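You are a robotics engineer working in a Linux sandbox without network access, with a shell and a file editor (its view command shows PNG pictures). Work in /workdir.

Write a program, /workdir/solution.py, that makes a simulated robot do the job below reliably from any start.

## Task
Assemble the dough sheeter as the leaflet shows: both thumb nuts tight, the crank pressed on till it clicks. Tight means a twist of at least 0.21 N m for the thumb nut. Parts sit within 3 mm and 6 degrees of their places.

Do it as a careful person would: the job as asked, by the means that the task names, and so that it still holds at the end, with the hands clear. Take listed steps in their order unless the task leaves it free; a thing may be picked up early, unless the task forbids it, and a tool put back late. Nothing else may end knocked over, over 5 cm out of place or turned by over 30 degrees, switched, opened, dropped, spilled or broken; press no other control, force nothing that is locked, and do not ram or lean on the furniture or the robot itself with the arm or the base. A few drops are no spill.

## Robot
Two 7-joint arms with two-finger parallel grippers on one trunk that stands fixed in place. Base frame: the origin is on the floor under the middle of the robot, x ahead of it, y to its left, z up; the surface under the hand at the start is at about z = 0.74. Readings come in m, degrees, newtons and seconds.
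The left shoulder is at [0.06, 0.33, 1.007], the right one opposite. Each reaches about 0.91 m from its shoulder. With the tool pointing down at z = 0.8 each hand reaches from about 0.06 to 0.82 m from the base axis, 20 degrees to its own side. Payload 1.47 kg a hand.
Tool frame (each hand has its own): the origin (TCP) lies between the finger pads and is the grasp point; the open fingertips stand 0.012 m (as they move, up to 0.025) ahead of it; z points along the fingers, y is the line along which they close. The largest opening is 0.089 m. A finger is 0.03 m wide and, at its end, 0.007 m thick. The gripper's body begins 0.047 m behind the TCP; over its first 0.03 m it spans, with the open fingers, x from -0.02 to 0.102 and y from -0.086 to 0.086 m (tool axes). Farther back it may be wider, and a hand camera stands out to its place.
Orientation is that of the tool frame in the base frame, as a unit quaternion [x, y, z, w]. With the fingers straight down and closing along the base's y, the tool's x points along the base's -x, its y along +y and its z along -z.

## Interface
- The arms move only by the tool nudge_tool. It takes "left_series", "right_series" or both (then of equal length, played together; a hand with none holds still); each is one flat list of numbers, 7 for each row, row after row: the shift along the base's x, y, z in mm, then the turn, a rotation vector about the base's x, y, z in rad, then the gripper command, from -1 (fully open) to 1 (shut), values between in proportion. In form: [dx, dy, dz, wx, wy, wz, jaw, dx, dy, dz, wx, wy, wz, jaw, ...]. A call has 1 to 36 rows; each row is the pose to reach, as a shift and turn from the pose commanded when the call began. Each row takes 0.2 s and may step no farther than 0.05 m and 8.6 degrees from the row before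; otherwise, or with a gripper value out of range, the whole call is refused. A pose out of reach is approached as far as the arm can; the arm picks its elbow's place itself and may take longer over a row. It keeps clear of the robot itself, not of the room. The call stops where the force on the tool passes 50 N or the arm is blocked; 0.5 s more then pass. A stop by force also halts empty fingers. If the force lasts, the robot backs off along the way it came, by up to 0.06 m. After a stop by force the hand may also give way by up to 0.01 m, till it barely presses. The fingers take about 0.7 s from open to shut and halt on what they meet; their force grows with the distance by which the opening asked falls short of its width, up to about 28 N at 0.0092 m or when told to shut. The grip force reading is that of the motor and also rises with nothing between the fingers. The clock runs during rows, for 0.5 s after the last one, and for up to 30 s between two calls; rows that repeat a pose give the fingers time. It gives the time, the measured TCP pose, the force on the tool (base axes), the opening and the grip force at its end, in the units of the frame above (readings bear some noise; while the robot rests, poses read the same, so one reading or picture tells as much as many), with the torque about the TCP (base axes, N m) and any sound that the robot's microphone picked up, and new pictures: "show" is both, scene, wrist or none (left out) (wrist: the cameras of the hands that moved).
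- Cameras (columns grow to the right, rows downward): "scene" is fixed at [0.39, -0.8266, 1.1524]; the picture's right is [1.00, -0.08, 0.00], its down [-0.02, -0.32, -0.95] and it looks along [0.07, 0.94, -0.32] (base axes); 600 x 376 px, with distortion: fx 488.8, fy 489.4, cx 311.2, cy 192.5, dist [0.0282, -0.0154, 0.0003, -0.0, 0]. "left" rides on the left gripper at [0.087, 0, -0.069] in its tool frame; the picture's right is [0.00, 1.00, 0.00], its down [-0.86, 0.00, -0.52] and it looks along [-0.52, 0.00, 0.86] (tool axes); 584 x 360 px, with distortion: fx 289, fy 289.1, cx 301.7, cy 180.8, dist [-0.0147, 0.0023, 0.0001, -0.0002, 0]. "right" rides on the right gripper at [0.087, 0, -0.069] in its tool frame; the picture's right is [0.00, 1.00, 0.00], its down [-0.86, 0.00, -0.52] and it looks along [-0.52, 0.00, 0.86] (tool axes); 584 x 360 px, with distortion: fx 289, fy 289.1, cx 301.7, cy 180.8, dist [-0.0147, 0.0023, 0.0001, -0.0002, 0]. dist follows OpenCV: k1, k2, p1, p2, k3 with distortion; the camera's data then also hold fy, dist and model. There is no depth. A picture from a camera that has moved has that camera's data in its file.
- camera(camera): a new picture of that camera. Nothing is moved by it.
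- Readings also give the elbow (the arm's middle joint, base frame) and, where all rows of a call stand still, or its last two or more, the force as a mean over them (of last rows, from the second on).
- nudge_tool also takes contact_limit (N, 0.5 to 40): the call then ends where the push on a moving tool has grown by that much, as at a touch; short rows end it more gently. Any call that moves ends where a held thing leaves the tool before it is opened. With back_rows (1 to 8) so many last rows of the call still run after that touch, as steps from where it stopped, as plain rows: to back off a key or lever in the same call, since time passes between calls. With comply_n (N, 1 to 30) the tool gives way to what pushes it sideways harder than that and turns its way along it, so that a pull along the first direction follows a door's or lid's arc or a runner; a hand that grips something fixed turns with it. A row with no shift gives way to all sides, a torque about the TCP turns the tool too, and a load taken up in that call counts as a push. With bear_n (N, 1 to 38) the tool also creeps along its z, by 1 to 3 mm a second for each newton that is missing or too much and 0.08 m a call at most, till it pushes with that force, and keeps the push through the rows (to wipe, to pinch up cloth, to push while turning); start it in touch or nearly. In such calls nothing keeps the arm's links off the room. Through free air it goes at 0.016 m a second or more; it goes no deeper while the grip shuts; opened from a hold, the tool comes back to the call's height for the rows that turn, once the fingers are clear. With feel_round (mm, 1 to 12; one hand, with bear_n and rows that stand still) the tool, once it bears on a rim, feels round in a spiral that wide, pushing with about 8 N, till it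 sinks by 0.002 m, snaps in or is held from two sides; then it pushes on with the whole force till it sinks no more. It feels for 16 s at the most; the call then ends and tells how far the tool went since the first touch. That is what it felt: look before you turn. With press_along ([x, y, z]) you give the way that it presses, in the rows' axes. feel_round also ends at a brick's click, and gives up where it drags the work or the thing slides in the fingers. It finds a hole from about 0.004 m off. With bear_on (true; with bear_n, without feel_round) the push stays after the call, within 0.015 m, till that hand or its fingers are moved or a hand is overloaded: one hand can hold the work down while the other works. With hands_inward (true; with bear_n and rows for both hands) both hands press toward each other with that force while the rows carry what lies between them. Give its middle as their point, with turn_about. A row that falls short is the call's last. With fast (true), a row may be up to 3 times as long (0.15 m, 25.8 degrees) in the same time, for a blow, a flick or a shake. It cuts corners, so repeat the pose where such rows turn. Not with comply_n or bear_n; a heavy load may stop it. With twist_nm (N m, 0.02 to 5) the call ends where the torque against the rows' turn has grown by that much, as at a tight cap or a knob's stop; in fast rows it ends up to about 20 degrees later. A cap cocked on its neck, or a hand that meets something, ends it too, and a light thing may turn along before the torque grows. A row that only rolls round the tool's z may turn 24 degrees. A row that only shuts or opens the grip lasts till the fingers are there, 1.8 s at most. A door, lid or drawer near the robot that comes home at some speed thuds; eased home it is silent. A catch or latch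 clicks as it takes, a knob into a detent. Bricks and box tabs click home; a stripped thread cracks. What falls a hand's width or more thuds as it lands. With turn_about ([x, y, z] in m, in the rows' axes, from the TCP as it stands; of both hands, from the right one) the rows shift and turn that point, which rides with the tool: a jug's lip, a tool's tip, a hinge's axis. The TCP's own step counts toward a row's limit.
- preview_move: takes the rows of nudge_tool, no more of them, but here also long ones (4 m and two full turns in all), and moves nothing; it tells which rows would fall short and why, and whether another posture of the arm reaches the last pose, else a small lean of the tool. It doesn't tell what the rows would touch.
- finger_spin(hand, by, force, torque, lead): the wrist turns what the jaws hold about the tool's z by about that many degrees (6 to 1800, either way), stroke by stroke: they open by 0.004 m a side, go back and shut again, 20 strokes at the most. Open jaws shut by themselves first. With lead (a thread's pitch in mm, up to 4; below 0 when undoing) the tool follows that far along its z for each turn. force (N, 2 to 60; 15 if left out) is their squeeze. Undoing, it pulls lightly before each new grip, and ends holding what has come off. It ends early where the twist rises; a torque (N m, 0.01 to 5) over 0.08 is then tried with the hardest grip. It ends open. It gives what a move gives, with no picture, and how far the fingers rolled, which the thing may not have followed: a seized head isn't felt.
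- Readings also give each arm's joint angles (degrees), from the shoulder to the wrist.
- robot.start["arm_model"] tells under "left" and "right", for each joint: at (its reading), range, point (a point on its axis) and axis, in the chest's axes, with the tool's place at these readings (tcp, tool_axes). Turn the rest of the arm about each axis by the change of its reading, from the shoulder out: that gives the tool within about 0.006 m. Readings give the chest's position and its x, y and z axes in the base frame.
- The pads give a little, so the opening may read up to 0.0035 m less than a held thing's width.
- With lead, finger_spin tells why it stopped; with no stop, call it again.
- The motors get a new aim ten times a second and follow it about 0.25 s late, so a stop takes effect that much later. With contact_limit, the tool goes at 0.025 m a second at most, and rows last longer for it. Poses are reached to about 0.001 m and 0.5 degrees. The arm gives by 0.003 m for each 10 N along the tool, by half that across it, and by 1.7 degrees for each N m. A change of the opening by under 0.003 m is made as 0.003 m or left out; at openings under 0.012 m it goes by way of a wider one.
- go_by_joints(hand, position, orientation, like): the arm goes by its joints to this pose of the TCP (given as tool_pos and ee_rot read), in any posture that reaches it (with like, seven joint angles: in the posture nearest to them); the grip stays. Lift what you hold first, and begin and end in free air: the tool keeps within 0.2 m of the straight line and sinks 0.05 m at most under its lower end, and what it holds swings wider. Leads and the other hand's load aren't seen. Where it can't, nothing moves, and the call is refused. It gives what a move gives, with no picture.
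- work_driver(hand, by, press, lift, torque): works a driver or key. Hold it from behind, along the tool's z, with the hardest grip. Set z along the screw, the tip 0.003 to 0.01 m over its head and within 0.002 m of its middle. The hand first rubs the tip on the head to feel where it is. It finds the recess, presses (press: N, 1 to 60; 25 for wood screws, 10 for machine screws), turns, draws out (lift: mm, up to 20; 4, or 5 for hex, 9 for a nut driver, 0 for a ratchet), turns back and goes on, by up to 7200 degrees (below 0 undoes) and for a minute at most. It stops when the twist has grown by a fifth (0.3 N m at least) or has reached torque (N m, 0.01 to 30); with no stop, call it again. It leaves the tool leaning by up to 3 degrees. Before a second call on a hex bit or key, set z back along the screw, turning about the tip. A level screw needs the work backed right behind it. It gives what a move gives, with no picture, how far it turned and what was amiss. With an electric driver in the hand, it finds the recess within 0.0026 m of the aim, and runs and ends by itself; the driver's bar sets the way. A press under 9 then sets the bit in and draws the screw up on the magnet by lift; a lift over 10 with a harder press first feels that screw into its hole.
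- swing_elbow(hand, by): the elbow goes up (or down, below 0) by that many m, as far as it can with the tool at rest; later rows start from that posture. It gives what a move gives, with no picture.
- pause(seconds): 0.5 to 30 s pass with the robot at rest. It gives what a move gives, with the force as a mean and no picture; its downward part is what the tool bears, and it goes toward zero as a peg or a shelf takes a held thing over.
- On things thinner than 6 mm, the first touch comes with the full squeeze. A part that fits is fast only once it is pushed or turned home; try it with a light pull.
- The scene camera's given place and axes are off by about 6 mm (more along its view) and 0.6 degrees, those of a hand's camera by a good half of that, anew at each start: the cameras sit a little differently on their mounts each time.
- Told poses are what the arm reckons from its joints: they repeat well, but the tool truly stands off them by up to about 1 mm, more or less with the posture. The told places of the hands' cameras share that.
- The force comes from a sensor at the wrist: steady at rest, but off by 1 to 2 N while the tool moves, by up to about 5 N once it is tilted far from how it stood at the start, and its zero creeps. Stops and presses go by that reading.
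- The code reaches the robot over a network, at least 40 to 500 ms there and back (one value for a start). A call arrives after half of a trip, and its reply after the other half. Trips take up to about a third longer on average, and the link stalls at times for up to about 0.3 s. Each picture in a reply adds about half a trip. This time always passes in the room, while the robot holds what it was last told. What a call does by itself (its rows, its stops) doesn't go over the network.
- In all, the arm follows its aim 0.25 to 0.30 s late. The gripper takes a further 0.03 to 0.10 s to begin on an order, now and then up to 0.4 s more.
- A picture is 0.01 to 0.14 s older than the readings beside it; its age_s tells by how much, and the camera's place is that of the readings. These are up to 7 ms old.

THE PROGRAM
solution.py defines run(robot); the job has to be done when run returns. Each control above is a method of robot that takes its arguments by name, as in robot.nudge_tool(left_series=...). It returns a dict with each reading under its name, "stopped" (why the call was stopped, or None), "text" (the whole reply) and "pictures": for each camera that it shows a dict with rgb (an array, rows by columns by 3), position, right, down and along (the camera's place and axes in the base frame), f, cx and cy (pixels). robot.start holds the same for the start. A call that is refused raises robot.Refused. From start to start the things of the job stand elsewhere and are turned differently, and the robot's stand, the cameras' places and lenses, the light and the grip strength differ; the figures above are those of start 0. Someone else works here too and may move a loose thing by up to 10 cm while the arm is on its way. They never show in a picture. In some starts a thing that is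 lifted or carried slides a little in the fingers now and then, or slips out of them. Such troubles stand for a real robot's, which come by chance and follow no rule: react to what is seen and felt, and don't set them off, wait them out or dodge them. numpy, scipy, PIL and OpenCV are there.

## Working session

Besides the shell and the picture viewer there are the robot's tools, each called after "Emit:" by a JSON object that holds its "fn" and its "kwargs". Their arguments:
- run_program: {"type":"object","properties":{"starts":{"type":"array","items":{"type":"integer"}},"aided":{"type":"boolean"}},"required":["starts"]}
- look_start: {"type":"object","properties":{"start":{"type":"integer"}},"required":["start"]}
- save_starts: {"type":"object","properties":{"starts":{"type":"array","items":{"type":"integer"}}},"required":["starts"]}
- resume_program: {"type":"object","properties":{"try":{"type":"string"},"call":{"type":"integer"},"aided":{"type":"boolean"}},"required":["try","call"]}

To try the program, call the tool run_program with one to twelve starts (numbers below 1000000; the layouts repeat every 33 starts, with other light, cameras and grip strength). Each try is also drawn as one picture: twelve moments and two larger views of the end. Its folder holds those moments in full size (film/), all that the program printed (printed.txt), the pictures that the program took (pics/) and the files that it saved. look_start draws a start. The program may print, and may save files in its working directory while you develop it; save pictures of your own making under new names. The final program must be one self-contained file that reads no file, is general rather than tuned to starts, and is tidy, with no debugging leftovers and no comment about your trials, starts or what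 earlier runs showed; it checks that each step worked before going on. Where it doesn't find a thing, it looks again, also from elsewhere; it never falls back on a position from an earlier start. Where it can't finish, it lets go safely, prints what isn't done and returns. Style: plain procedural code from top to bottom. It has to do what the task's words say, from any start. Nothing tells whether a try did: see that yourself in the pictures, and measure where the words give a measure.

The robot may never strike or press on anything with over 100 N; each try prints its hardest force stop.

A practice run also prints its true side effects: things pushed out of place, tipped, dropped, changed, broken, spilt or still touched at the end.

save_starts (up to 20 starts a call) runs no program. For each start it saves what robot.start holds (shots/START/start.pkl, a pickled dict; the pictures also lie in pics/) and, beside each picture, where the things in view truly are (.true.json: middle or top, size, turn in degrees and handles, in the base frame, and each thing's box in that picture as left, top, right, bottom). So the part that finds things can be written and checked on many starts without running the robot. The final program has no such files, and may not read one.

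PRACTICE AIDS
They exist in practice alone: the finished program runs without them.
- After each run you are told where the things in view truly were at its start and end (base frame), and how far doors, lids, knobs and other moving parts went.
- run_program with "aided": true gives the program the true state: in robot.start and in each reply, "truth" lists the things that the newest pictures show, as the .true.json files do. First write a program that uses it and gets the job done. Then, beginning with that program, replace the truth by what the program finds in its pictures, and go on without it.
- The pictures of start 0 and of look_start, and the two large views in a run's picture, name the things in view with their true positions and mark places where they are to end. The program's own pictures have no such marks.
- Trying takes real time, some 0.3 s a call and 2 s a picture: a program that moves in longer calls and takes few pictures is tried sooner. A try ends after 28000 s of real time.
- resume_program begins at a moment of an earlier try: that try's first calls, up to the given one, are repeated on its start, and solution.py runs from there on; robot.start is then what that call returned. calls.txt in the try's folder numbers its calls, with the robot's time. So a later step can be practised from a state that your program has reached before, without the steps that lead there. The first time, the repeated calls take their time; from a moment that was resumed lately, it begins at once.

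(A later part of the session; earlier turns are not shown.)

View /workdir/tmp/l.png

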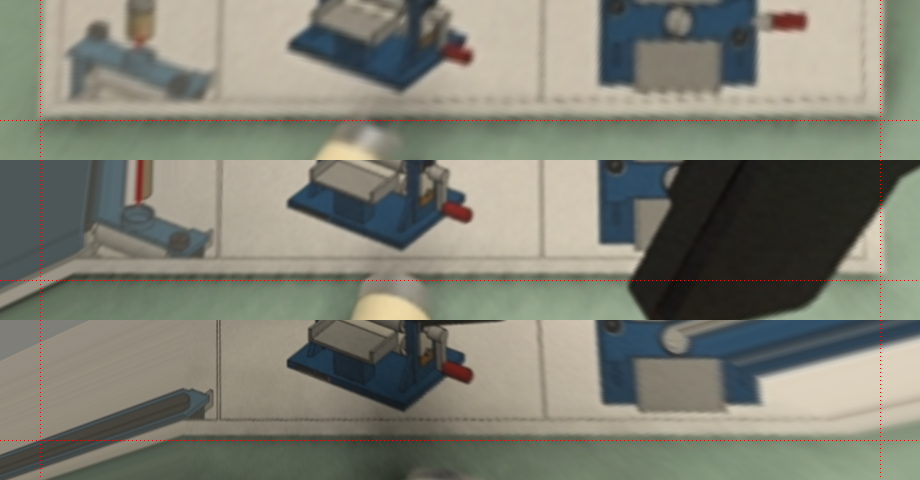

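```bash
cd /workdir; ls; ls dev; wc -l dev/*.py solution.py; ls runs | tail; ls runs/017_start67 | head -20; ls runs/017_start67/pics | head -20; ls runs/017_start67/pics | wc -l; head -30 runs/017_start67/calls.txt
```

```text
dev
pics
runs
shots
solution.py
start0
tmp
arm.py
build.py
bundle.py
c1.py
c2.py
col.py
data.py
dbg.py
explib.py
find.py
fit.py
geo.py
gm.py
job.py
mk.sh
mont.py
old
old2
p1.py
p2.py
p3.py
parts.py
plan.py
rec.py
room.py
see.py
shapes0.py
t1.py
t2.py
t3.py
t4.py
t5.py
t6.py
tools.py
v1.py
x1.py
   153 dev/arm.py
     7 dev/build.py
    69 dev/bundle.py
    41 dev/c1.py
    28 dev/c2.py
    46 dev/col.py
    62 dev/data.py
    81 dev/dbg.py
    56 dev/explib.py
   211 dev/find.py
    66 dev/fit.py
   260 dev/geo.py
    20 dev/gm.py
   332 dev/job.py
    12 dev/mont.py
     5 dev/p1.py
    37 dev/p2.py
    25 dev/p3.py
   158 dev/parts.py
   206 dev/plan.py
    36 dev/rec.py
   223 dev/room.py
   319 dev/see.py
    52 dev/shapes0.py
    13 dev/t1.py
    18 dev/t2.py
    16 dev/t3.py
    26 dev/t4.py
    21 dev/t5.py
    27 dev/t6.py
    31 dev/tools.py
    15 dev/v1.py
    71 dev/x1.py
  2011 solution.py
  4754 total
014_start54
014_start57
014_start61
014_start63
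014_start64
015_start42
015_start43
016_start43
017_start66
017_start67
calls.txt
film
film.png
log.txt
pics
printed.txt
records.pkl
solution.py
000_left.json
000_left.png
000_right.json
000_right.png
000_scene.json
000_scene.png
005_right.json
005_right.png
010_left.json
010_left.png
022_right.json
022_right.png
026_right.json
026_right.png
031_right.json
031_right.png
035_right.json
035_right.png
038_right.json
038_right.png
688
1 0.2 s preview_move
2 6.5 s nudge_tool
3 8.2 s nudge_tool
4 8.4 s camera
5 8.8 s preview_move
6 15.1 s nudge_tool
7 16.8 s nudge_tool
8 17.0 s camera
9 21.5 s swing_elbow
10 21.7 s preview_move
11 24.7 s nudge_tool
12 25.6 s nudge_tool
13 27.1 s swing_elbow
14 27.4 s preview_move
15 30.6 s nudge_tool
16 32.3 s nudge_tool
17 32.5 s camera
18 33.0 s preview_move
19 38.1 s nudge_tool
20 38.2 s camera
21 38.7 s preview_move
22 42.4 s nudge_tool
23 43.7 s nudge_tool
24 43.9 s camera
25 45.3 s preview_move
26 49.0 s nudge_tool
27 49.2 s camera
28 49.7 s preview_move
29 52.5 s nudge_tool
30 52.6 s camera
```

```bash
cd /workdir/dev; cat job.py
```

```text
from find import *

# ----------------------------------------------------------------------------------------------------------------
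# Picking up and putting in
# ----------------------------------------------------------------------------------------------------------------

# How far before its seat a part is last looked at, and from how near on the seat guides it home.
LEADS = {"bottom bearing": (93, 45), "middle bearing": (75, 40), "top bearing": (35, 12), "white roller": (80, 4),
         "steel roller": (40, 4), "feed plate": (26, 6), "top bridge": (32, 5), "thumb nut": (19, 5),
         "flour duster": (22, 6), "crank handle": (26, 6)}
# Sideways steps with which a part feels for its opening.
FEELERS = [radius * rot(Z, angle) @ X for radius, first, count in ((0.9, 0, 6), (1.9, 22, 8))
           for angle in np.arange(first, 360, 360 / count)]


def holds(hand):
    """Whether the hand still has its part; if not, the part counts as lost below it."""
    arm = arms[hand]
    if arm["held"] and arm["opening"] < 0.4 * arm["width"]:
        lose(arm["held"], arm["tool"][:3, 3])
        arm["held"], arm["asked"] = None, 30
    return arm["held"] is not None


def back_off(hand, distance=28):
    move(hand, arms[hand]["aim"] @ pose(-distance * Z), step=10)


def let_go(hand, sidestep=0 * X):
    arm = arms[hand]
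    arm["held"].update(state="loose", pose=arm["tool"] @ arm["in hand"], flat=False)
    arm["held"] = None
    set_jaws(hand, max(13, arm["width"] + GAP - 1))
    move(hand, shifted(arm["aim"], sidestep))
    back_off(hand)


def pick_up(hand, thing, T, grip):
    """Takes a part that lies at pose T by a grip, and tells whether it is in the hand."""
    arm = arms[hand]
    take_turn(hand)
    arm["asked"], arm["width"] = grip["width"] + GAP + 3 * (grip["width"] < 8), grip["width"]
    thing.setdefault("failed", []).append(T @ grip["pose"])
    if not travel(hand, T @ grip["pose"] @ pose(-45 * Z), rest=2):
        return False
    seen, share = refind(thing["name"], T, [scene(look(hand), bodies(thing))], (5, 5, 1, 1, 1, 8),
                         (1.2, 1.2, 0.5, 0.5, 0.5, 2))
    if share < 0.15 or apart(T, seen)[0] > 4:
        return False
    tool = seen @ grip["pose"]
    move(hand, tool @ pose(-32 * Z))
    move(hand, tool, step=5, rest=1, contact_limit=5)
    short = apply(inverse(tool), arm["tool"][:3, 3])
    if np.linalg.norm(short) < 3:
        set_jaws(hand, 0)
        if -min(4, 0.6 * arm["width"]) < arm["opening"] - arm["width"] < 2.5:
            arm["held"], arm["in hand"] = thing, pose(-short * (1, 0, 1)) @ inverse(grip["pose"])
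            thing.update(state="held", pose=seen, failed=thing["failed"][:-1])
            move(hand, shifted(arm["aim"], 30 * Z), step=10)
            return holds(hand)
        set_jaws(hand, max(arm["opening"], arm["width"]) + GAP + 3)
    back_off(hand)
    return False


def set_down(hand, spot):
    """Puts the held part down at a pose on the board."""
    arm = arms[hand]
    tool = spot @ inverse(arm["in hand"])
    if travel(hand, shifted(tool, 30 * Z), rest=2) and holds(hand):
        see_in_hand(look(hand))
        better = spot @ inverse(arm["in hand"])
        tool = better if better[2, 2] < -0.42 and reach(hand, better)[1][0] > 3 else tool
        move(hand, shifted(tool, 22 * Z))
    if holds(hand):
        move(hand, shifted(arm["aim"], Z * (tool[2, 3] - 4 - arm["aim"][2, 3])), step=4, contact_limit=3.5)
    if holds(hand):
        arm["held"]["failed"] = []
        let_go(hand)


def way_in(name):
    """The direction from a part's seat back along the way it comes."""
    return world["frame"][:3, :3] @ (-Y if name == "crank handle" else Z)


def choose_goal(hand, seat):
    """Of the poses that a seat allows the held part: the best (frame's axes), and how far above it the hand stops."""
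    arm, name = arms[hand], arms[hand]["held"]["name"]
    held = {"pose": inverse(arm["in hand"])[None], "width": np.array([arm["width"]])}
    costs, tools = mount_options(name, seat, held, relief(bodies()), [hand], 3)
    k = costs[HANDS.index(hand), :, 0].argmin()
    if not np.isfinite(costs[HANDS.index(hand), k, 0]):
        return None, 0
    goal = seat_poses(name, seat)[k]
    return inverse(world["frame"]) @ goal, (tools[k, 0, 2, 3] - (goal @ held["pose"][0])[2, 3]) * (name in SLIDES)


def line_up(hand, seat):
    """Brings the held part before its seat by sight. Returns the tool's pose for the seat and the lift, or None."""
    arm, name = arms[hand], arms[hand]["held"]["name"]
    way, lead, chosen_for, looks = way_in(name), LEADS[name][0], None, 0
    for _ in range(6):
        if chosen_for is None or np.any(np.array(apart(chosen_for, arm["in hand"])) > (3, 6)):
            (goal, lift), chosen_for, looks = choose_goal(hand, seat), arm["in hand"], 0
            if goal is None:
                return None
            tool = world["frame"] @ goal @ inverse(arm["in hand"])
            arrived = travel(hand, shifted(tool, way * (lead + 25)), rest=2)
        else:
            arrived = not move(hand, shifted(tool, way * lead), step=6, rest=2, contact_limit=4)["stopped"]
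            if not arrived:
                move(hand, shifted(arm["aim"], way * 8), rest=2)
        if not holds(hand) or not see_in_hand(view := look(hand)):
            return None
        before, tool, looks = tool, frame_in(view) @ goal @ inverse(arm["in hand"]), looks + 1
        if looks > 1 and arrived and np.all(np.array(apart(before, tool)) < (3, 3)):
            return tool, lift
    return None


def put_in(hand, seat):
    """Takes the held part into its seat, feeling for the opening if it is blocked. Tells whether it went in."""
    arm, name = arms[hand], arms[hand]["held"]["name"]
    way, (lead, guided) = way_in(name), LEADS[name]
    for feelers in ([], FEELERS[:6], FEELERS):
        lined_up = line_up(hand, seat)
        if not lined_up:
            return False
        tool, lift = lined_up
        start = lead - 2
        for step in [0 * X] + feelers:
            aside = shifted(tool, swing(Z, way) @ step)
            move(hand, shifted(aside, way * start), rest=1)
            move(hand, shifted(aside, way * (lift if lift > 3 else -2)), step=5, contact_limit=4)
            left = way @ (arm["tool"][:3, 3] - tool[:3, 3])
            if not holds(hand):
                return False
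            if left < max(guided, lift + 3):
                return True
            start = left + 3
            move(hand, shifted(aside, way * start))
        move(hand, shifted(tool, way * lead), step=10)
    return False


# ----------------------------------------------------------------------------------------------------------------
# The nuts and the crank
# ----------------------------------------------------------------------------------------------------------------

NUT_ON_STUD, NUT_DOWN, NUT_TWIST = 148.5, 140.0, 0.3


def upright_over(tip, opening, turns, hands):
    """The best hand and pose for fingers that point down, with their tips at a point (frame's axes)."""
    tools = np.array([world["frame"] @ pose(tip + Z * fingertip(opening), rot(Z, turn) @ DOWN) for turn in turns])
    best = []
    for hand in hands:
        joints, ease = reach(hand, tools)
        merit = np.minimum(ease, 40) - abs(joints[:, 6]) / 8 + 8 * (hand == world["turn"])
        best.append((merit.max(), hand, tools[merit.argmax()]))
    return max(best, key=lambda option: option[0])[1:]


def tighten(nut):
    """Spins a nut that stands on its stud down till it is tight, and sees that it is down."""
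    home = pose((*nut["seat"][:2, 3], NUT_DOWN))
    for _ in range(4):
        hand, tool = upright_over(nut["seat"][:3, 3] - 4 * Z, 27, range(0, 360, 15), HANDS)
        arm, tight = arms[hand], False
        take_turn(hand)
        arm["asked"] = 38
        if not travel(hand, shifted(tool, 35 * Z), rest=2):
            continue
        in_frame = inverse(world["frame"]) @ tool
        tool = frame_in(look(hand)) @ in_frame
        move(hand, shifted(tool, 25 * Z))
        move(hand, tool, step=5, rest=1, contact_limit=5)
        lowest = tool[2, 3] - (nut["seat"][2, 3] - NUT_DOWN) - 2
        for _ in range(6 if apart(tool, arm["tool"])[0] < 3 else 0):
            reply = note(world["robot"].finger_spin(hand=hand, by=1800, force=15, torque=NUT_TWIST, lead=1.0))
            arm["aim"], tight = arm["tool"], "rose to the torque" in reply["text"]
            if reply["stopped"] or tight or arm["tool"][2, 3] < lowest:
                break
        set_jaws(hand, 40)
        back_off(hand)
        nut["state"] = "loose"
        seen = see_in_seat(hand, nut, home)
        if seen is None or np.linalg.norm(seen[:2, 3] - home[:2, 3]) > 3:
            return False
        nut.update(state="mounted", seat=pose((*home[:2, 3], np.clip(seen[2, 3], NUT_DOWN, NUT_ON_STUD))))
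        if tight and sits("thumb nut", seen, home):
            return True
    return False


def brace():
    """Sets the left hand's shut fingers against the bridge's far end, so that the board can't slide away."""
    arms["left"]["asked"] = 0
    _, tool = upright_over(np.array((0, 100 + PAD_HALF + 6, 116)), 0, (90, 270), ["left"])
    if travel("left", tool):
        move("left", shifted(tool, world["frame"][:3, 1] * -14), step=2, contact_limit=5)


def press_crank():
    """With the right hand at the crank and the left bracing the frame, presses harder and harder till it clicks."""
    start, clicked = arms["right"]["aim"], False
    for force in (26, 30, 35, 40):
        reply = move("right", shifted(start, world["frame"][:3, 1] * (10 + force / 4)), step=1, contact_limit=force)
        clicked = "snap" in reply["text"] or "click" in reply["text"]
        move("right", start)
        if clicked:
            break
    return clicked


def end_brace():
    move("left", shifted(arms["left"]["aim"], world["frame"][:3, 1] * 8))
    park("left")


def push_crank_home():
    """Presses on the hub of a crank that hangs loose on its pin, with the right hand's shut fingers."""
    park("right")
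    brace()
    arms["right"]["asked"], clicked = 0, False
    _, tool = upright_over(np.array((0, -141 - PAD_HALF, 92)), 0, (90, 270), ["right"])
    if travel("right", tool):
        move("right", shifted(tool, world["frame"][:3, 1] * 18), step=2, contact_limit=4)
        clicked = press_crank()
        move("right", tool)
    end_brace()
    return clicked


# ----------------------------------------------------------------------------------------------------------------
# The job
# ----------------------------------------------------------------------------------------------------------------

STEPS = [("bottom bearing", (0, -POST_Y, 49)), ("bottom bearing", (0, POST_Y, 49)), ("white roller", (0, 0, 58)),
         ("middle bearing", (0, -POST_Y, 78)), ("middle bearing", (0, POST_Y, 78)), ("steel roller", (0, 0, 98)),
         ("top bearing", (0, -POST_Y, 110.7)), ("top bearing", (0, POST_Y, 110.7)),
         ("feed plate", (SOCKET_X, 0, SOCKET_TOP)), ("feed plate", (-SOCKET_X, 0, SOCKET_TOP)),
         ("top bridge", (0, 0, 123.3)),
         ("thumb nut", (STUD_X, POST_Y, NUT_ON_STUD)), ("thumb nut", (-STUD_X, -POST_Y, NUT_ON_STUD)),
         ("crank handle", (0, -104.5, 98)), ("flour duster", (0, 0, 160))]


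def move_aside(thing):
    """Takes a loose thing to an open place on the board."""
    for _ in range(3):
        chosen = plan(thing, None) if inspect(thing) else None
        if chosen and pick_up(chosen["hand"], thing, chosen["pose"], chosen["grip"]):
            set_down(chosen["hand"], chosen["spot"])
            return
        if not any(thing is other for other in loose()):
            return


def clear_the_way():
    for thing in loose():
        corners = apply(inverse(world["frame"]) @ thing["pose"], SHAPES[thing["name"]]["corners"])
        if in_the_way(corners, 0).any():
            move_aside(thing)


def finish(hand, thing, seat):
    """Lets a part go in its seat, makes it fast where it has to be, and sees that it sits."""
    name, clicked = thing["name"], False
    if name == "crank handle":
        brace()
        clicked = press_crank()
    if arms[hand]["held"]:
        let_go(hand, way_in(name) * SIDESTEP * (name == "crank handle"))
    if name == "crank handle":
        end_brace()
    seen = see_in_seat(hand, thing, seat)
    if name == "crank handle" and not clicked:
        on_pin = seen is not None and np.hypot(*(seen - seat)[[0, 2], 3]) < 4
        seen = see_in_seat(hand, thing, seat) if on_pin and push_crank_home() else None
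    if sits(name, seen, seat):
        thing.update(state="mounted", seat=seat)
        return name != "thumb nut" or tighten(thing)
    if seen is not None:
        thing["pose"] = world["frame"] @ seen
    return False


def install(name, seat):
    """Gets one part of a kind into a seat, by as many moves as that takes."""
    for _ in range(10):
        if not loose(name) and not hunt(name):
            return False
        thing = min(loose(name), key=lambda thing: (len(thing.get("failed", ())) // 2,
                                                    np.linalg.norm(centre_of(thing) - apply(world["frame"], seat[:3, 3]))))
        if not inspect(thing):
            continue
        chosen = plan(thing, seat)
        if not chosen:
            thing.setdefault("failed", []).extend([thing["pose"]] * 2)
            others = [other for other in loose() if other is not thing]
            if others:
                move_aside(min(others, key=lambda other: np.linalg.norm(centre_of(other) - centre_of(thing))))
        elif pick_up(hand := chosen["hand"], thing, chosen["pose"], chosen["grip"]):
            if chosen["spot"] is not None:
                set_down(hand, chosen["spot"])
            elif put_in(hand, seat):
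                if finish(hand, thing, seat):
                    return True
            elif holds(hand):
                set_down(hand, thing["pose"])
    return False


def run(robot):
    set_up_arms(robot)
    done = 0
    try:
        if survey():
            for name, place in STEPS:
                if name in ("feed plate", "crank handle"):
                    clear_the_way()
                if not install(name, pose(place)):
                    break
                done += 1
    finally:
        for hand in HANDS:
            if holds(hand):
                set_down(hand, arms[hand]["held"]["pose"])
            park(hand)
    if done < len(STEPS):
        print("Not done:", ", ".join(name for name, _ in STEPS[done:]))
```

```bash
cd /workdir/dev; cat find.py dbg.py mk.sh rec.py
```

```text
from plan import *

# ----------------------------------------------------------------------------------------------------------------
# Looking round
# ----------------------------------------------------------------------------------------------------------------

KIT = ["white roller", "steel roller", "top bridge", "crank handle", "flour duster"] + 2 * [
    "bottom bearing", "middle bearing", "top bearing", "feed plate", "thumb nut"]
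# Points to look at on a hand's own side of the frame (x, y), for a first look round and for a wider one.
ROUNDS = ([(60, 200), (60, 400), (-110, 380), (-110, 170)],
          [(-150, 20), (160, 60), (170, 300), (60, 520), (-140, 520), (-30, 280), (0, 60)])


def centre_of(thing):
    return apply(pose_of(thing), middle_of(thing["name"]))


def loose(name=None):
    return [thing for thing in things if thing["state"] == "loose" and name in (None, thing["name"])]


def missing():
    names = list(KIT)
    for thing in things:
        names.remove(thing["name"])
    return names


def forget(thing):
    things[:] = [other for other in things if other is not thing]


def nearer_hand(point):
    return min(HANDS, key=lambda hand: np.linalg.norm(point - arms[hand]["points"][0]))


def best_find(name, views, middle, reach, heights):
    scenes = [scene(view, [body for body in bodies() if body[0]["name"] != name]) for view in views]
    finds = [search(name, seed, showing(scenes, seed)) for seed in seeds(name, scenes, middle, reach, heights)[:3]]
    return max((found for found in finds if found["share"] > 0.33), key=lambda found: found["merit"], default=None)


def find_leaflet(views):
    found = best_find("leaflet", views, apply(world["frame"], (330, 0, 0)), (150, 350), (40, 100))
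    if found:
        world["leaflet"] = found["pose"]


def find_frame():
    """Looks at the table from high up, from further places if need be, till the frame shows."""
    views = []
    for x, y, pitch in ((430, 230, 15), (400, 200, 35), (330, 260, 0)):
        for hand in HANDS[::-1]:
            target = np.array((x, y * SIDES[hand], 1230)) + 500 * rot(Y, pitch) @ -Z * (-1, 1, 1)
            if travel(hand, looking_at(target, 180, -pitch, 500), rest=2):
                views.append(look(hand))
        found = best_find("frame", views, (550, 0), (350, 450), (30,)) if views else None
        if found:
            world["frame"] = found["pose"] @ pose(turn=rot(Z, 180 * (found["pose"][0, 0] < 0)))
            find_leaflet(views)
            return True
    return False


def calibration_views(hand):
    """Looks at the frame from three sides, and learns from that how the hand's camera sits."""
    take_turn(hand)
    for attempt in range(3):
        views, arms[hand]["mount"] = [], np.eye(4)
        for pitch in (10, 40, 40):
            views += filter(None, [look_at(hand, apply(world["frame"], 50 * Z), 260 + 25 * attempt, pitch, views)])
        sightings = [refind("frame", world["frame"], [scene(view, [])], (10, 10, 8, 0.5, 0.5, 2), (5, 5, 5, 2, 2, 2))[0]
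                     for view in views]
        if len(views) > 1:
            frame, slip = calibrate(hand, views, sightings)
            if slip < 0.8:
                return views, frame
    return views, world["frame"]


def look_round(hand, spots, pitch=15):
    take_turn(hand)
    return list(filter(None, (look_at(hand, apply(world["frame"], (x, y * SIDES[hand], 0)), 330, pitch)
                              for x, y in spots)))


def survey():
    """Finds the frame, the leaflet and the parts."""
    if not find_frame():
        return False
    views, frames = [], []
    for hand in HANDS[::-1]:
        near, world["frame"] = calibration_views(hand)
        views, frames = views + near + look_round(hand, ROUNDS[0]), frames + [world["frame"]]
    world["frame"] = twisted(frames[0], twist_between(*frames) / 2)
    find_leaflet(views)
    find(views, missing(), apply(world["frame"], (-10, 0, 0)), (230, 520))
    return True


def drop_stale(views, *left_out):
    """Forgets the loose things that the views show to be gone from their places, and returns their names."""
    scenes, gone = [scene(view, bodies(*loose())) for view in views], []
    for thing in loose():
        verdicts = np.array([judge(thing["name"], thing["pose"][None], [seen], 0) for seen in scenes])[..., 0]
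        earned, possible = verdicts[verdicts[:, 1] > 60].T
        if len(earned) and (earned / possible).max() < 0.1 and not any(thing is other for other in left_out):
            forget(thing)
            gone.append(thing["name"])
    return gone


def hunt(name):
    """Looks for a part that isn't where it was last known to be: near there first, then all over the table."""
    last = world.pop(("last seen", name), None)
    if last is not None:
        hand, views = nearer_hand(last), []
        take_turn(hand)
        for _ in range(2):
            views += filter(None, [look_at(hand, np.r_[last[:2], board_level()], 330, 25, views)])
        drop_stale(views)
        find(views, missing(), last, (240, 240))
    for spots, pitch in ((ROUNDS[0], 15), (ROUNDS[1], 15), (ROUNDS[0] + ROUNDS[1], 40)):
        for hand in sorted(HANDS, key=lambda hand: hand != world["turn"]):
            if not loose(name):
                views = look_round(hand, spots, pitch)
                drop_stale(views)
                find(views, missing(), apply(world["frame"], (20, 290 * SIDES[hand], 0)), (260, 370))
    return bool(loose(name))


def lose(thing, point):
    forget(thing)
    world["last seen", thing["name"]] = point


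def inspect(thing):
    """Takes a close look at a loose thing, and tells whether it was there."""
    name, centre, views = thing["name"], centre_of(thing), []
    hand, distance = nearer_hand(centre), 190 if SHAPES[name]["radius"] < 50 else 250
    seed = apply(thing["pose"], SHAPES[name]["pieces"][-1].mean(axis=0)) if name == "crank handle" else centre
    take_turn(hand)
    for count in (2, 1):
        for _ in range(count):
            views += filter(None, [look_at(hand, centre, distance, 30, views, [thing])])
        scenes = [scene(view, bodies(thing)) for view in views]
        found = search(name, seed, scenes, True) if views else {"share": 1}
        if views:
            T, share = refind(name, thing["pose"], scenes, (3, 3, 3, 5, 5, 5), (2, 2, 2, 4, 4, 4))
            if judge(name, T[None], scenes)[0][0] > 1.1 * found["merit"]:
                found.update(pose=T, share=share, flat=False)
        if found["share"] > 0.38:
            break
    if found["share"] > 0.3:
        thing.update(found)
    else:
        lose(thing, centre)
    gone = drop_stale(views, thing) + [name] * int(found["share"] <= 0.3) if views else []
    if gone:
        find(views, missing(), centre, (160, 160))
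    return found["share"] > 0.3


def frame_in(view):
    """The frame's pose as a view shows it; the board may have slid."""
    known = [body for body in bodies() if body[0]["name"] != "frame"]
    held = arms[view["hand"]]["held"]
    if held:
        known.append((SHAPES[held["name"]], view["tool"] @ arms[view["hand"]]["in hand"]))
    T, share = refind("frame", world["frame"], [scene(view, known)], (6, 9, 1, 0.1, 0.1, 1), (1.2, 1.2, 1, 0.15, 0.15, 0.3))
    if share < 0.3:
        return world["frame"]
    slide = twist_between(world["frame"], T) * (1, 1, 0, 0, 0, 1)
    world["frame"] = twisted(world["frame"], slide * (0.15 if np.linalg.norm(slide[:2]) < 2.5 else 0.8))
    return T


def see_in_hand(view):
    """Corrects where the held part sits between the fingers; tells whether it showed."""
    arm = arms[view["hand"]]
    T, share = refind(arm["held"]["name"], view["tool"] @ arm["in hand"], [scene(view, bodies())],
                      (7, 0, 7, 0, 15, 0), (1.5, 0.5, 1.5, 0.7, 3, 0.7), view["tool"][:3, :3])
    if share > 0.15:
        arm["in hand"] = inverse(view["tool"]) @ T
    return share > 0.15


def see_in_seat(hand, thing, seat):
    """Where a part that was let go at a seat now is, in the frame's axes; None if it doesn't show there."""
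    name, views, sightings = thing["name"], [], []
    thing["pose"] = world["frame"] @ seat
    wide = {"crank handle": (2, 6, 2, 2, 40, 2)}.get(name, (3, 3, 14, 6, 6, 5))
    narrow = {"crank handle": (0.7, 2, 0.7, 1, 10, 1)}.get(name, (1, 1, 2, 1.5, 1.5, 1.5))
    for _ in range(2):
        view = look_at(hand, centre_of(thing), 180 if SHAPES[name]["radius"] < 50 else 240, 45, views, [thing])
        if view:
            view["eye"] = world["frame"] @ inverse(frame_in(view)) @ view["eye"]
            views.append(view)
            T, share = refind(name, world["frame"] @ seat, [scene(view, bodies(thing)) for view in views], wide, narrow)
            sightings.append(inverse(world["frame"]) @ T if share > 0.2 else None)
            if share > 0.3 and sits(name, sightings[-1], seat):
                break
    return sightings[-1] if sightings else None


def sits(name, T, seat):
    if T is None:
        return False
    axes = [Y] if name == "crank handle" else [ROUND[name]] if name in ROUND else [X, Z]
    return np.linalg.norm(T[:3, 3] - seat[:3, 3]) < 2.6 and all(
        (T[:3, :3] @ axis) @ (seat[:3, :3] @ axis) > np.cos(np.radians(5)) for axis in axes)
import pickle, time, traceback
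RECORDS=[]; T0=time.time(); NOW=[0,0]; DEPTH=[0]; TRUTH=[]
np.set_printoptions(suppress=True,linewidth=200)
def fmt(x):
    if isinstance(x,np.ndarray):
        if x.shape==(4,4):
            T=inverse(world['frame'])@x if 'frame' in world and x[2,3]>500 else x
            return f"<{' '.join(f'{v:.1f}' for v in T[:3,3])}|{' '.join(f'{v:.0f}' for v in np.degrees(rotvec(T[:3,:3])))}>"
        return '['+' '.join(f'{v:.1f}' for v in x.ravel()[:8])+']'
    if isinstance(x,(float,np.floating)): return f'{x:.2f}'
    if isinstance(x,dict):
        if 'image' in x: return f"view{x.get('call')}"
        if 'grip' in x: return f"({x['hand']} c{x['cost']:.1f} {fmt(x['grip'])} tool{fmt(x['pose']@x['grip']['pose'])} spot={fmt(x['spot'])})"
        if 'width' in x: return f"grip(w{x['width']:.0f} c{x['cost']:.1f} tip{fmt(apply(x['pose'],Z*fingertip(x['width'])))} z{fmt(x['pose'][:3,2])})"
        if 'name' in x: return f"{x['name']}{fmt(x['pose'])}s{x.get('share',0):.2f}"
        return '{}'
    if isinstance(x,(list,tuple)): return '('+', '.join(fmt(v) for v in x)+')'
    return str(x)
def log(*a):
    with open('log.txt','a') as f: print(f'{NOW[1]:4d} {NOW[0]:4.0f}'+' '*DEPTH[0],*[fmt(x) for x in a],file=f)
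def tw(A,B): t=twist_between(A,B); return np.r_[t[:3],np.degrees(t[3:])]
def brief(r):
    return ' | '.join(l[:170].replace('the force on the tool changed by as much as was asked','TOUCH') for l in r['text'].split('\n')[1:] if not l.startswith(('left','right','chest')))
class Logged:
    def __init__(s,robot): s.r=robot; s.start=robot.start; s.Refused=robot.Refused
    def __getattr__(s,k):
        f=getattr(s.r,k)
        def g(**a):
            NOW[1]+=1
            try: r=f(**a)
            except s.Refused as e: log('REFUSED',k,str(e)[:200]); raise
            NOW[0]=r.get('t',NOW[0])
            if r.get('truth'): TRUTH[:]=r['truth']
            if r.get('stopped') or 'heard' in r['text'] or k=='finger_spin':
                hs=[h for h in HANDS if h+'_series' in a or a.get('hand')==h]
                b=brief(r); b='TOUCH' if b.endswith('TOUCH') and 'heard' not in b else b
                log('>>',k if k!='nudge_tool' else '',b,*[x for h in hs for x in (h,'at',1000*np.array(r[h+'_tool_pos'])-world.get('frame',np.eye(4))[:3,3],'F',np.array(r[h+'_force']),'w',1000*r[h+'_grip_width'])])
            return r
        return g
def meta(v): return {k:v[k] for k in ('K','eye','tool','opening','hand','call')}
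def truth_gap(name,T):
    c=apply(T,middle_of(name)); ts=[t for t in TRUTH if t['name']==name]
    if not ts or name=='frame': return ''
    t=min(ts,key=lambda t:np.linalg.norm(1000*np.array(t['centre'])-c))
    return f"err{fmt(c-1000*np.array(t['centre']))}t{t['tilt']}"
def trace(name,pre=False,when=None):
    f=globals()[name]
    def g(*a,**k):
        if pre: log(name+':',*a); DEPTH[0]+=1
        try: r=f(*a,**k)
        finally: DEPTH[0]-=pre
        if pre: log('='+name,r)
        elif when is None or when(r): log(name,*a,'->',r)
        return r
    globals()[name]=g
def instrument():
    G=globals(); old={k:G[k] for k in ('look','refind','search','set_jaws','run')}
    def look(h): v=old['look'](h); v['call']=NOW[1]; return v
    def refind(name,T,scenes,*a):
        r=old['refind'](name,T,scenes,*a); log('refind',name,[s['call'] for s in scenes],tw(T,r[0]),r[1],truth_gap(name,r[0]))
        RECORDS.append(dict(kind='refind',name=name,start=T,pose=r[0],share=r[1],args=a,views=[meta(s) for s in scenes],known=[(b[0]['name'],b[1]) for b in scenes[0]['known']],frame=world.get('frame'))); return r
    def search(name,seed,scenes,thorough=False):
        r=old['search'](name,seed,scenes,thorough)
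        if thorough: log('search',r,r['flat'],truth_gap(name,r['pose']))
        if scenes: RECORDS.append(dict(kind='search',name=name,seed=seed,pose=r['pose'],share=r['share'],thorough=thorough,views=[meta(s) for s in scenes],known=[(b[0]['name'],b[1]) for b in scenes[0]['known']],frame=world.get('frame')))
        return r
    def set_jaws(h,w): r=old['set_jaws'](h,w); log('jaws',h,w,'->',arms[h]['opening'],'F',arms[h]['force']); return r
    def run(robot):
        try: old['run'](Logged(robot))
        except BaseException: log(traceback.format_exc()); raise
        finally:
            log('END real',time.time()-T0,'cpu',time.process_time())
            pickle.dump(dict(records=RECORDS,things=things,world={k:v for k,v in world.items() if k!='robot'},model=robot.start['arm_model']),open('records.pkl','wb'))
    G.update(look=look,refind=refind,search=search,set_jaws=set_jaws,run=run)
    for n in 'survey install inspect hunt pick_up set_down put_in finish tighten move_aside push_crank_home press_crank'.split(): trace(n,True)
    for n in 'plan line_up choose_goal see_in_seat straighten lose'.split(): trace(n)
    trace('travel',when=lambda r:not r); trace('look_at',when=lambda r:r is None); trace('drop_stale',when=bool)
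    f=G['find']
    def find(views,names,*a): r=f(views,names,*a); log('find',len(names),'->',r); return r
    G['find']=find
instrument()
#!/bin/bash
cd /workdir/dev && python3 build.py geo parts arm fit room see plan find job "$@" && python3 -c "
import runpy; runpy.run_path('/workdir/solution.py')" && wc -l /workdir/solution.py
import pickle,json,glob,sys,os
from job import *
from tools import overlay,around,sheet
def run_dir(tag):
    r,s=tag.split('_'); return f'/workdir/runs/{int(r):03d}_start{s}'
def load(tag):
    d=pickle.load(open(run_dir(tag)+'/records.pkl','rb')); d['dir']=run_dir(tag); d['cache']={}; return d
def view_of(d,m):
    key=m['call']
    if key not in d['cache']:
        f=f"{d['dir']}/pics/{m['call']:03d}_{m['hand']}"
        p=json.load(open(f+'.json')); p['rgb']=cv2.imread(f+'.png')[:,:,::-1]
        d['cache'][key]=make_view(p)['image']
    v=dict(m,image=d['cache'][key]); v['covered']=finger_mask(v); return v
def prepare(d):
    world.clear(); things.clear(); world.update(d['world'])
    class R: start={'chest position':[0,0,1.0068],'chest axes':np.eye(3),'arm_model':d['model']}
    for h in HANDS:
        R.start.update({h+'_tool_pos':[0,0,0],h+'_ee_rot':[0,1,0,0],h+'_grip_width':0,h+'_force':[0,0,0],h+'_elbow':[0,0,0],h+'_joint angles':[0]*7})
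    set_up_arms(R)
def known_of(r): return [(SHAPES[n],T) for n,T in r['known']]
def scenes_of(d,r):
    if r['frame'] is not None: world['frame']=r['frame']
    return [scene(view_of(d,m),known_of(r)) for m in r['views']]
def recs(d,call,name=None,kind=None):
    return [r for r in d['records'] if r['views'][-1]['call']==call and (r['name']!='frame' if name is None else r['name']==name) and kind in (None,r['kind'])]
def draw(v,name,T,known=(),half=None,size=420,plain=False):
    c=apply(T,middle_of(name)); dep=project(v,c)[1]
    half=half or min(260,1.5*np.linalg.norm(np.ptp(SHAPES[name]['corners'],axis=0))/2*289/dep+15)
    return overlay(v,[] if plain else [(SHAPES[name],T)],scale=size/2/half,crop=around(v,c,half),others=known,gain=1.15)
if __name__=='__main__':
    d=load(sys.argv[1]); ims=[]; labels=[]
    for a in sys.argv[2:]:
        call,_,name=a.partition(':'); r=recs(d,int(call),name or None)[-1]
        v=view_of(d,r['views'][-1]); ims.append(draw(v,r['name'],r['pose'],known_of(r))); labels.append(f"{call} {r['name']} {r['share']:.2f}")
    sheet(ims,min(3,len(ims)),labels=labels)
```

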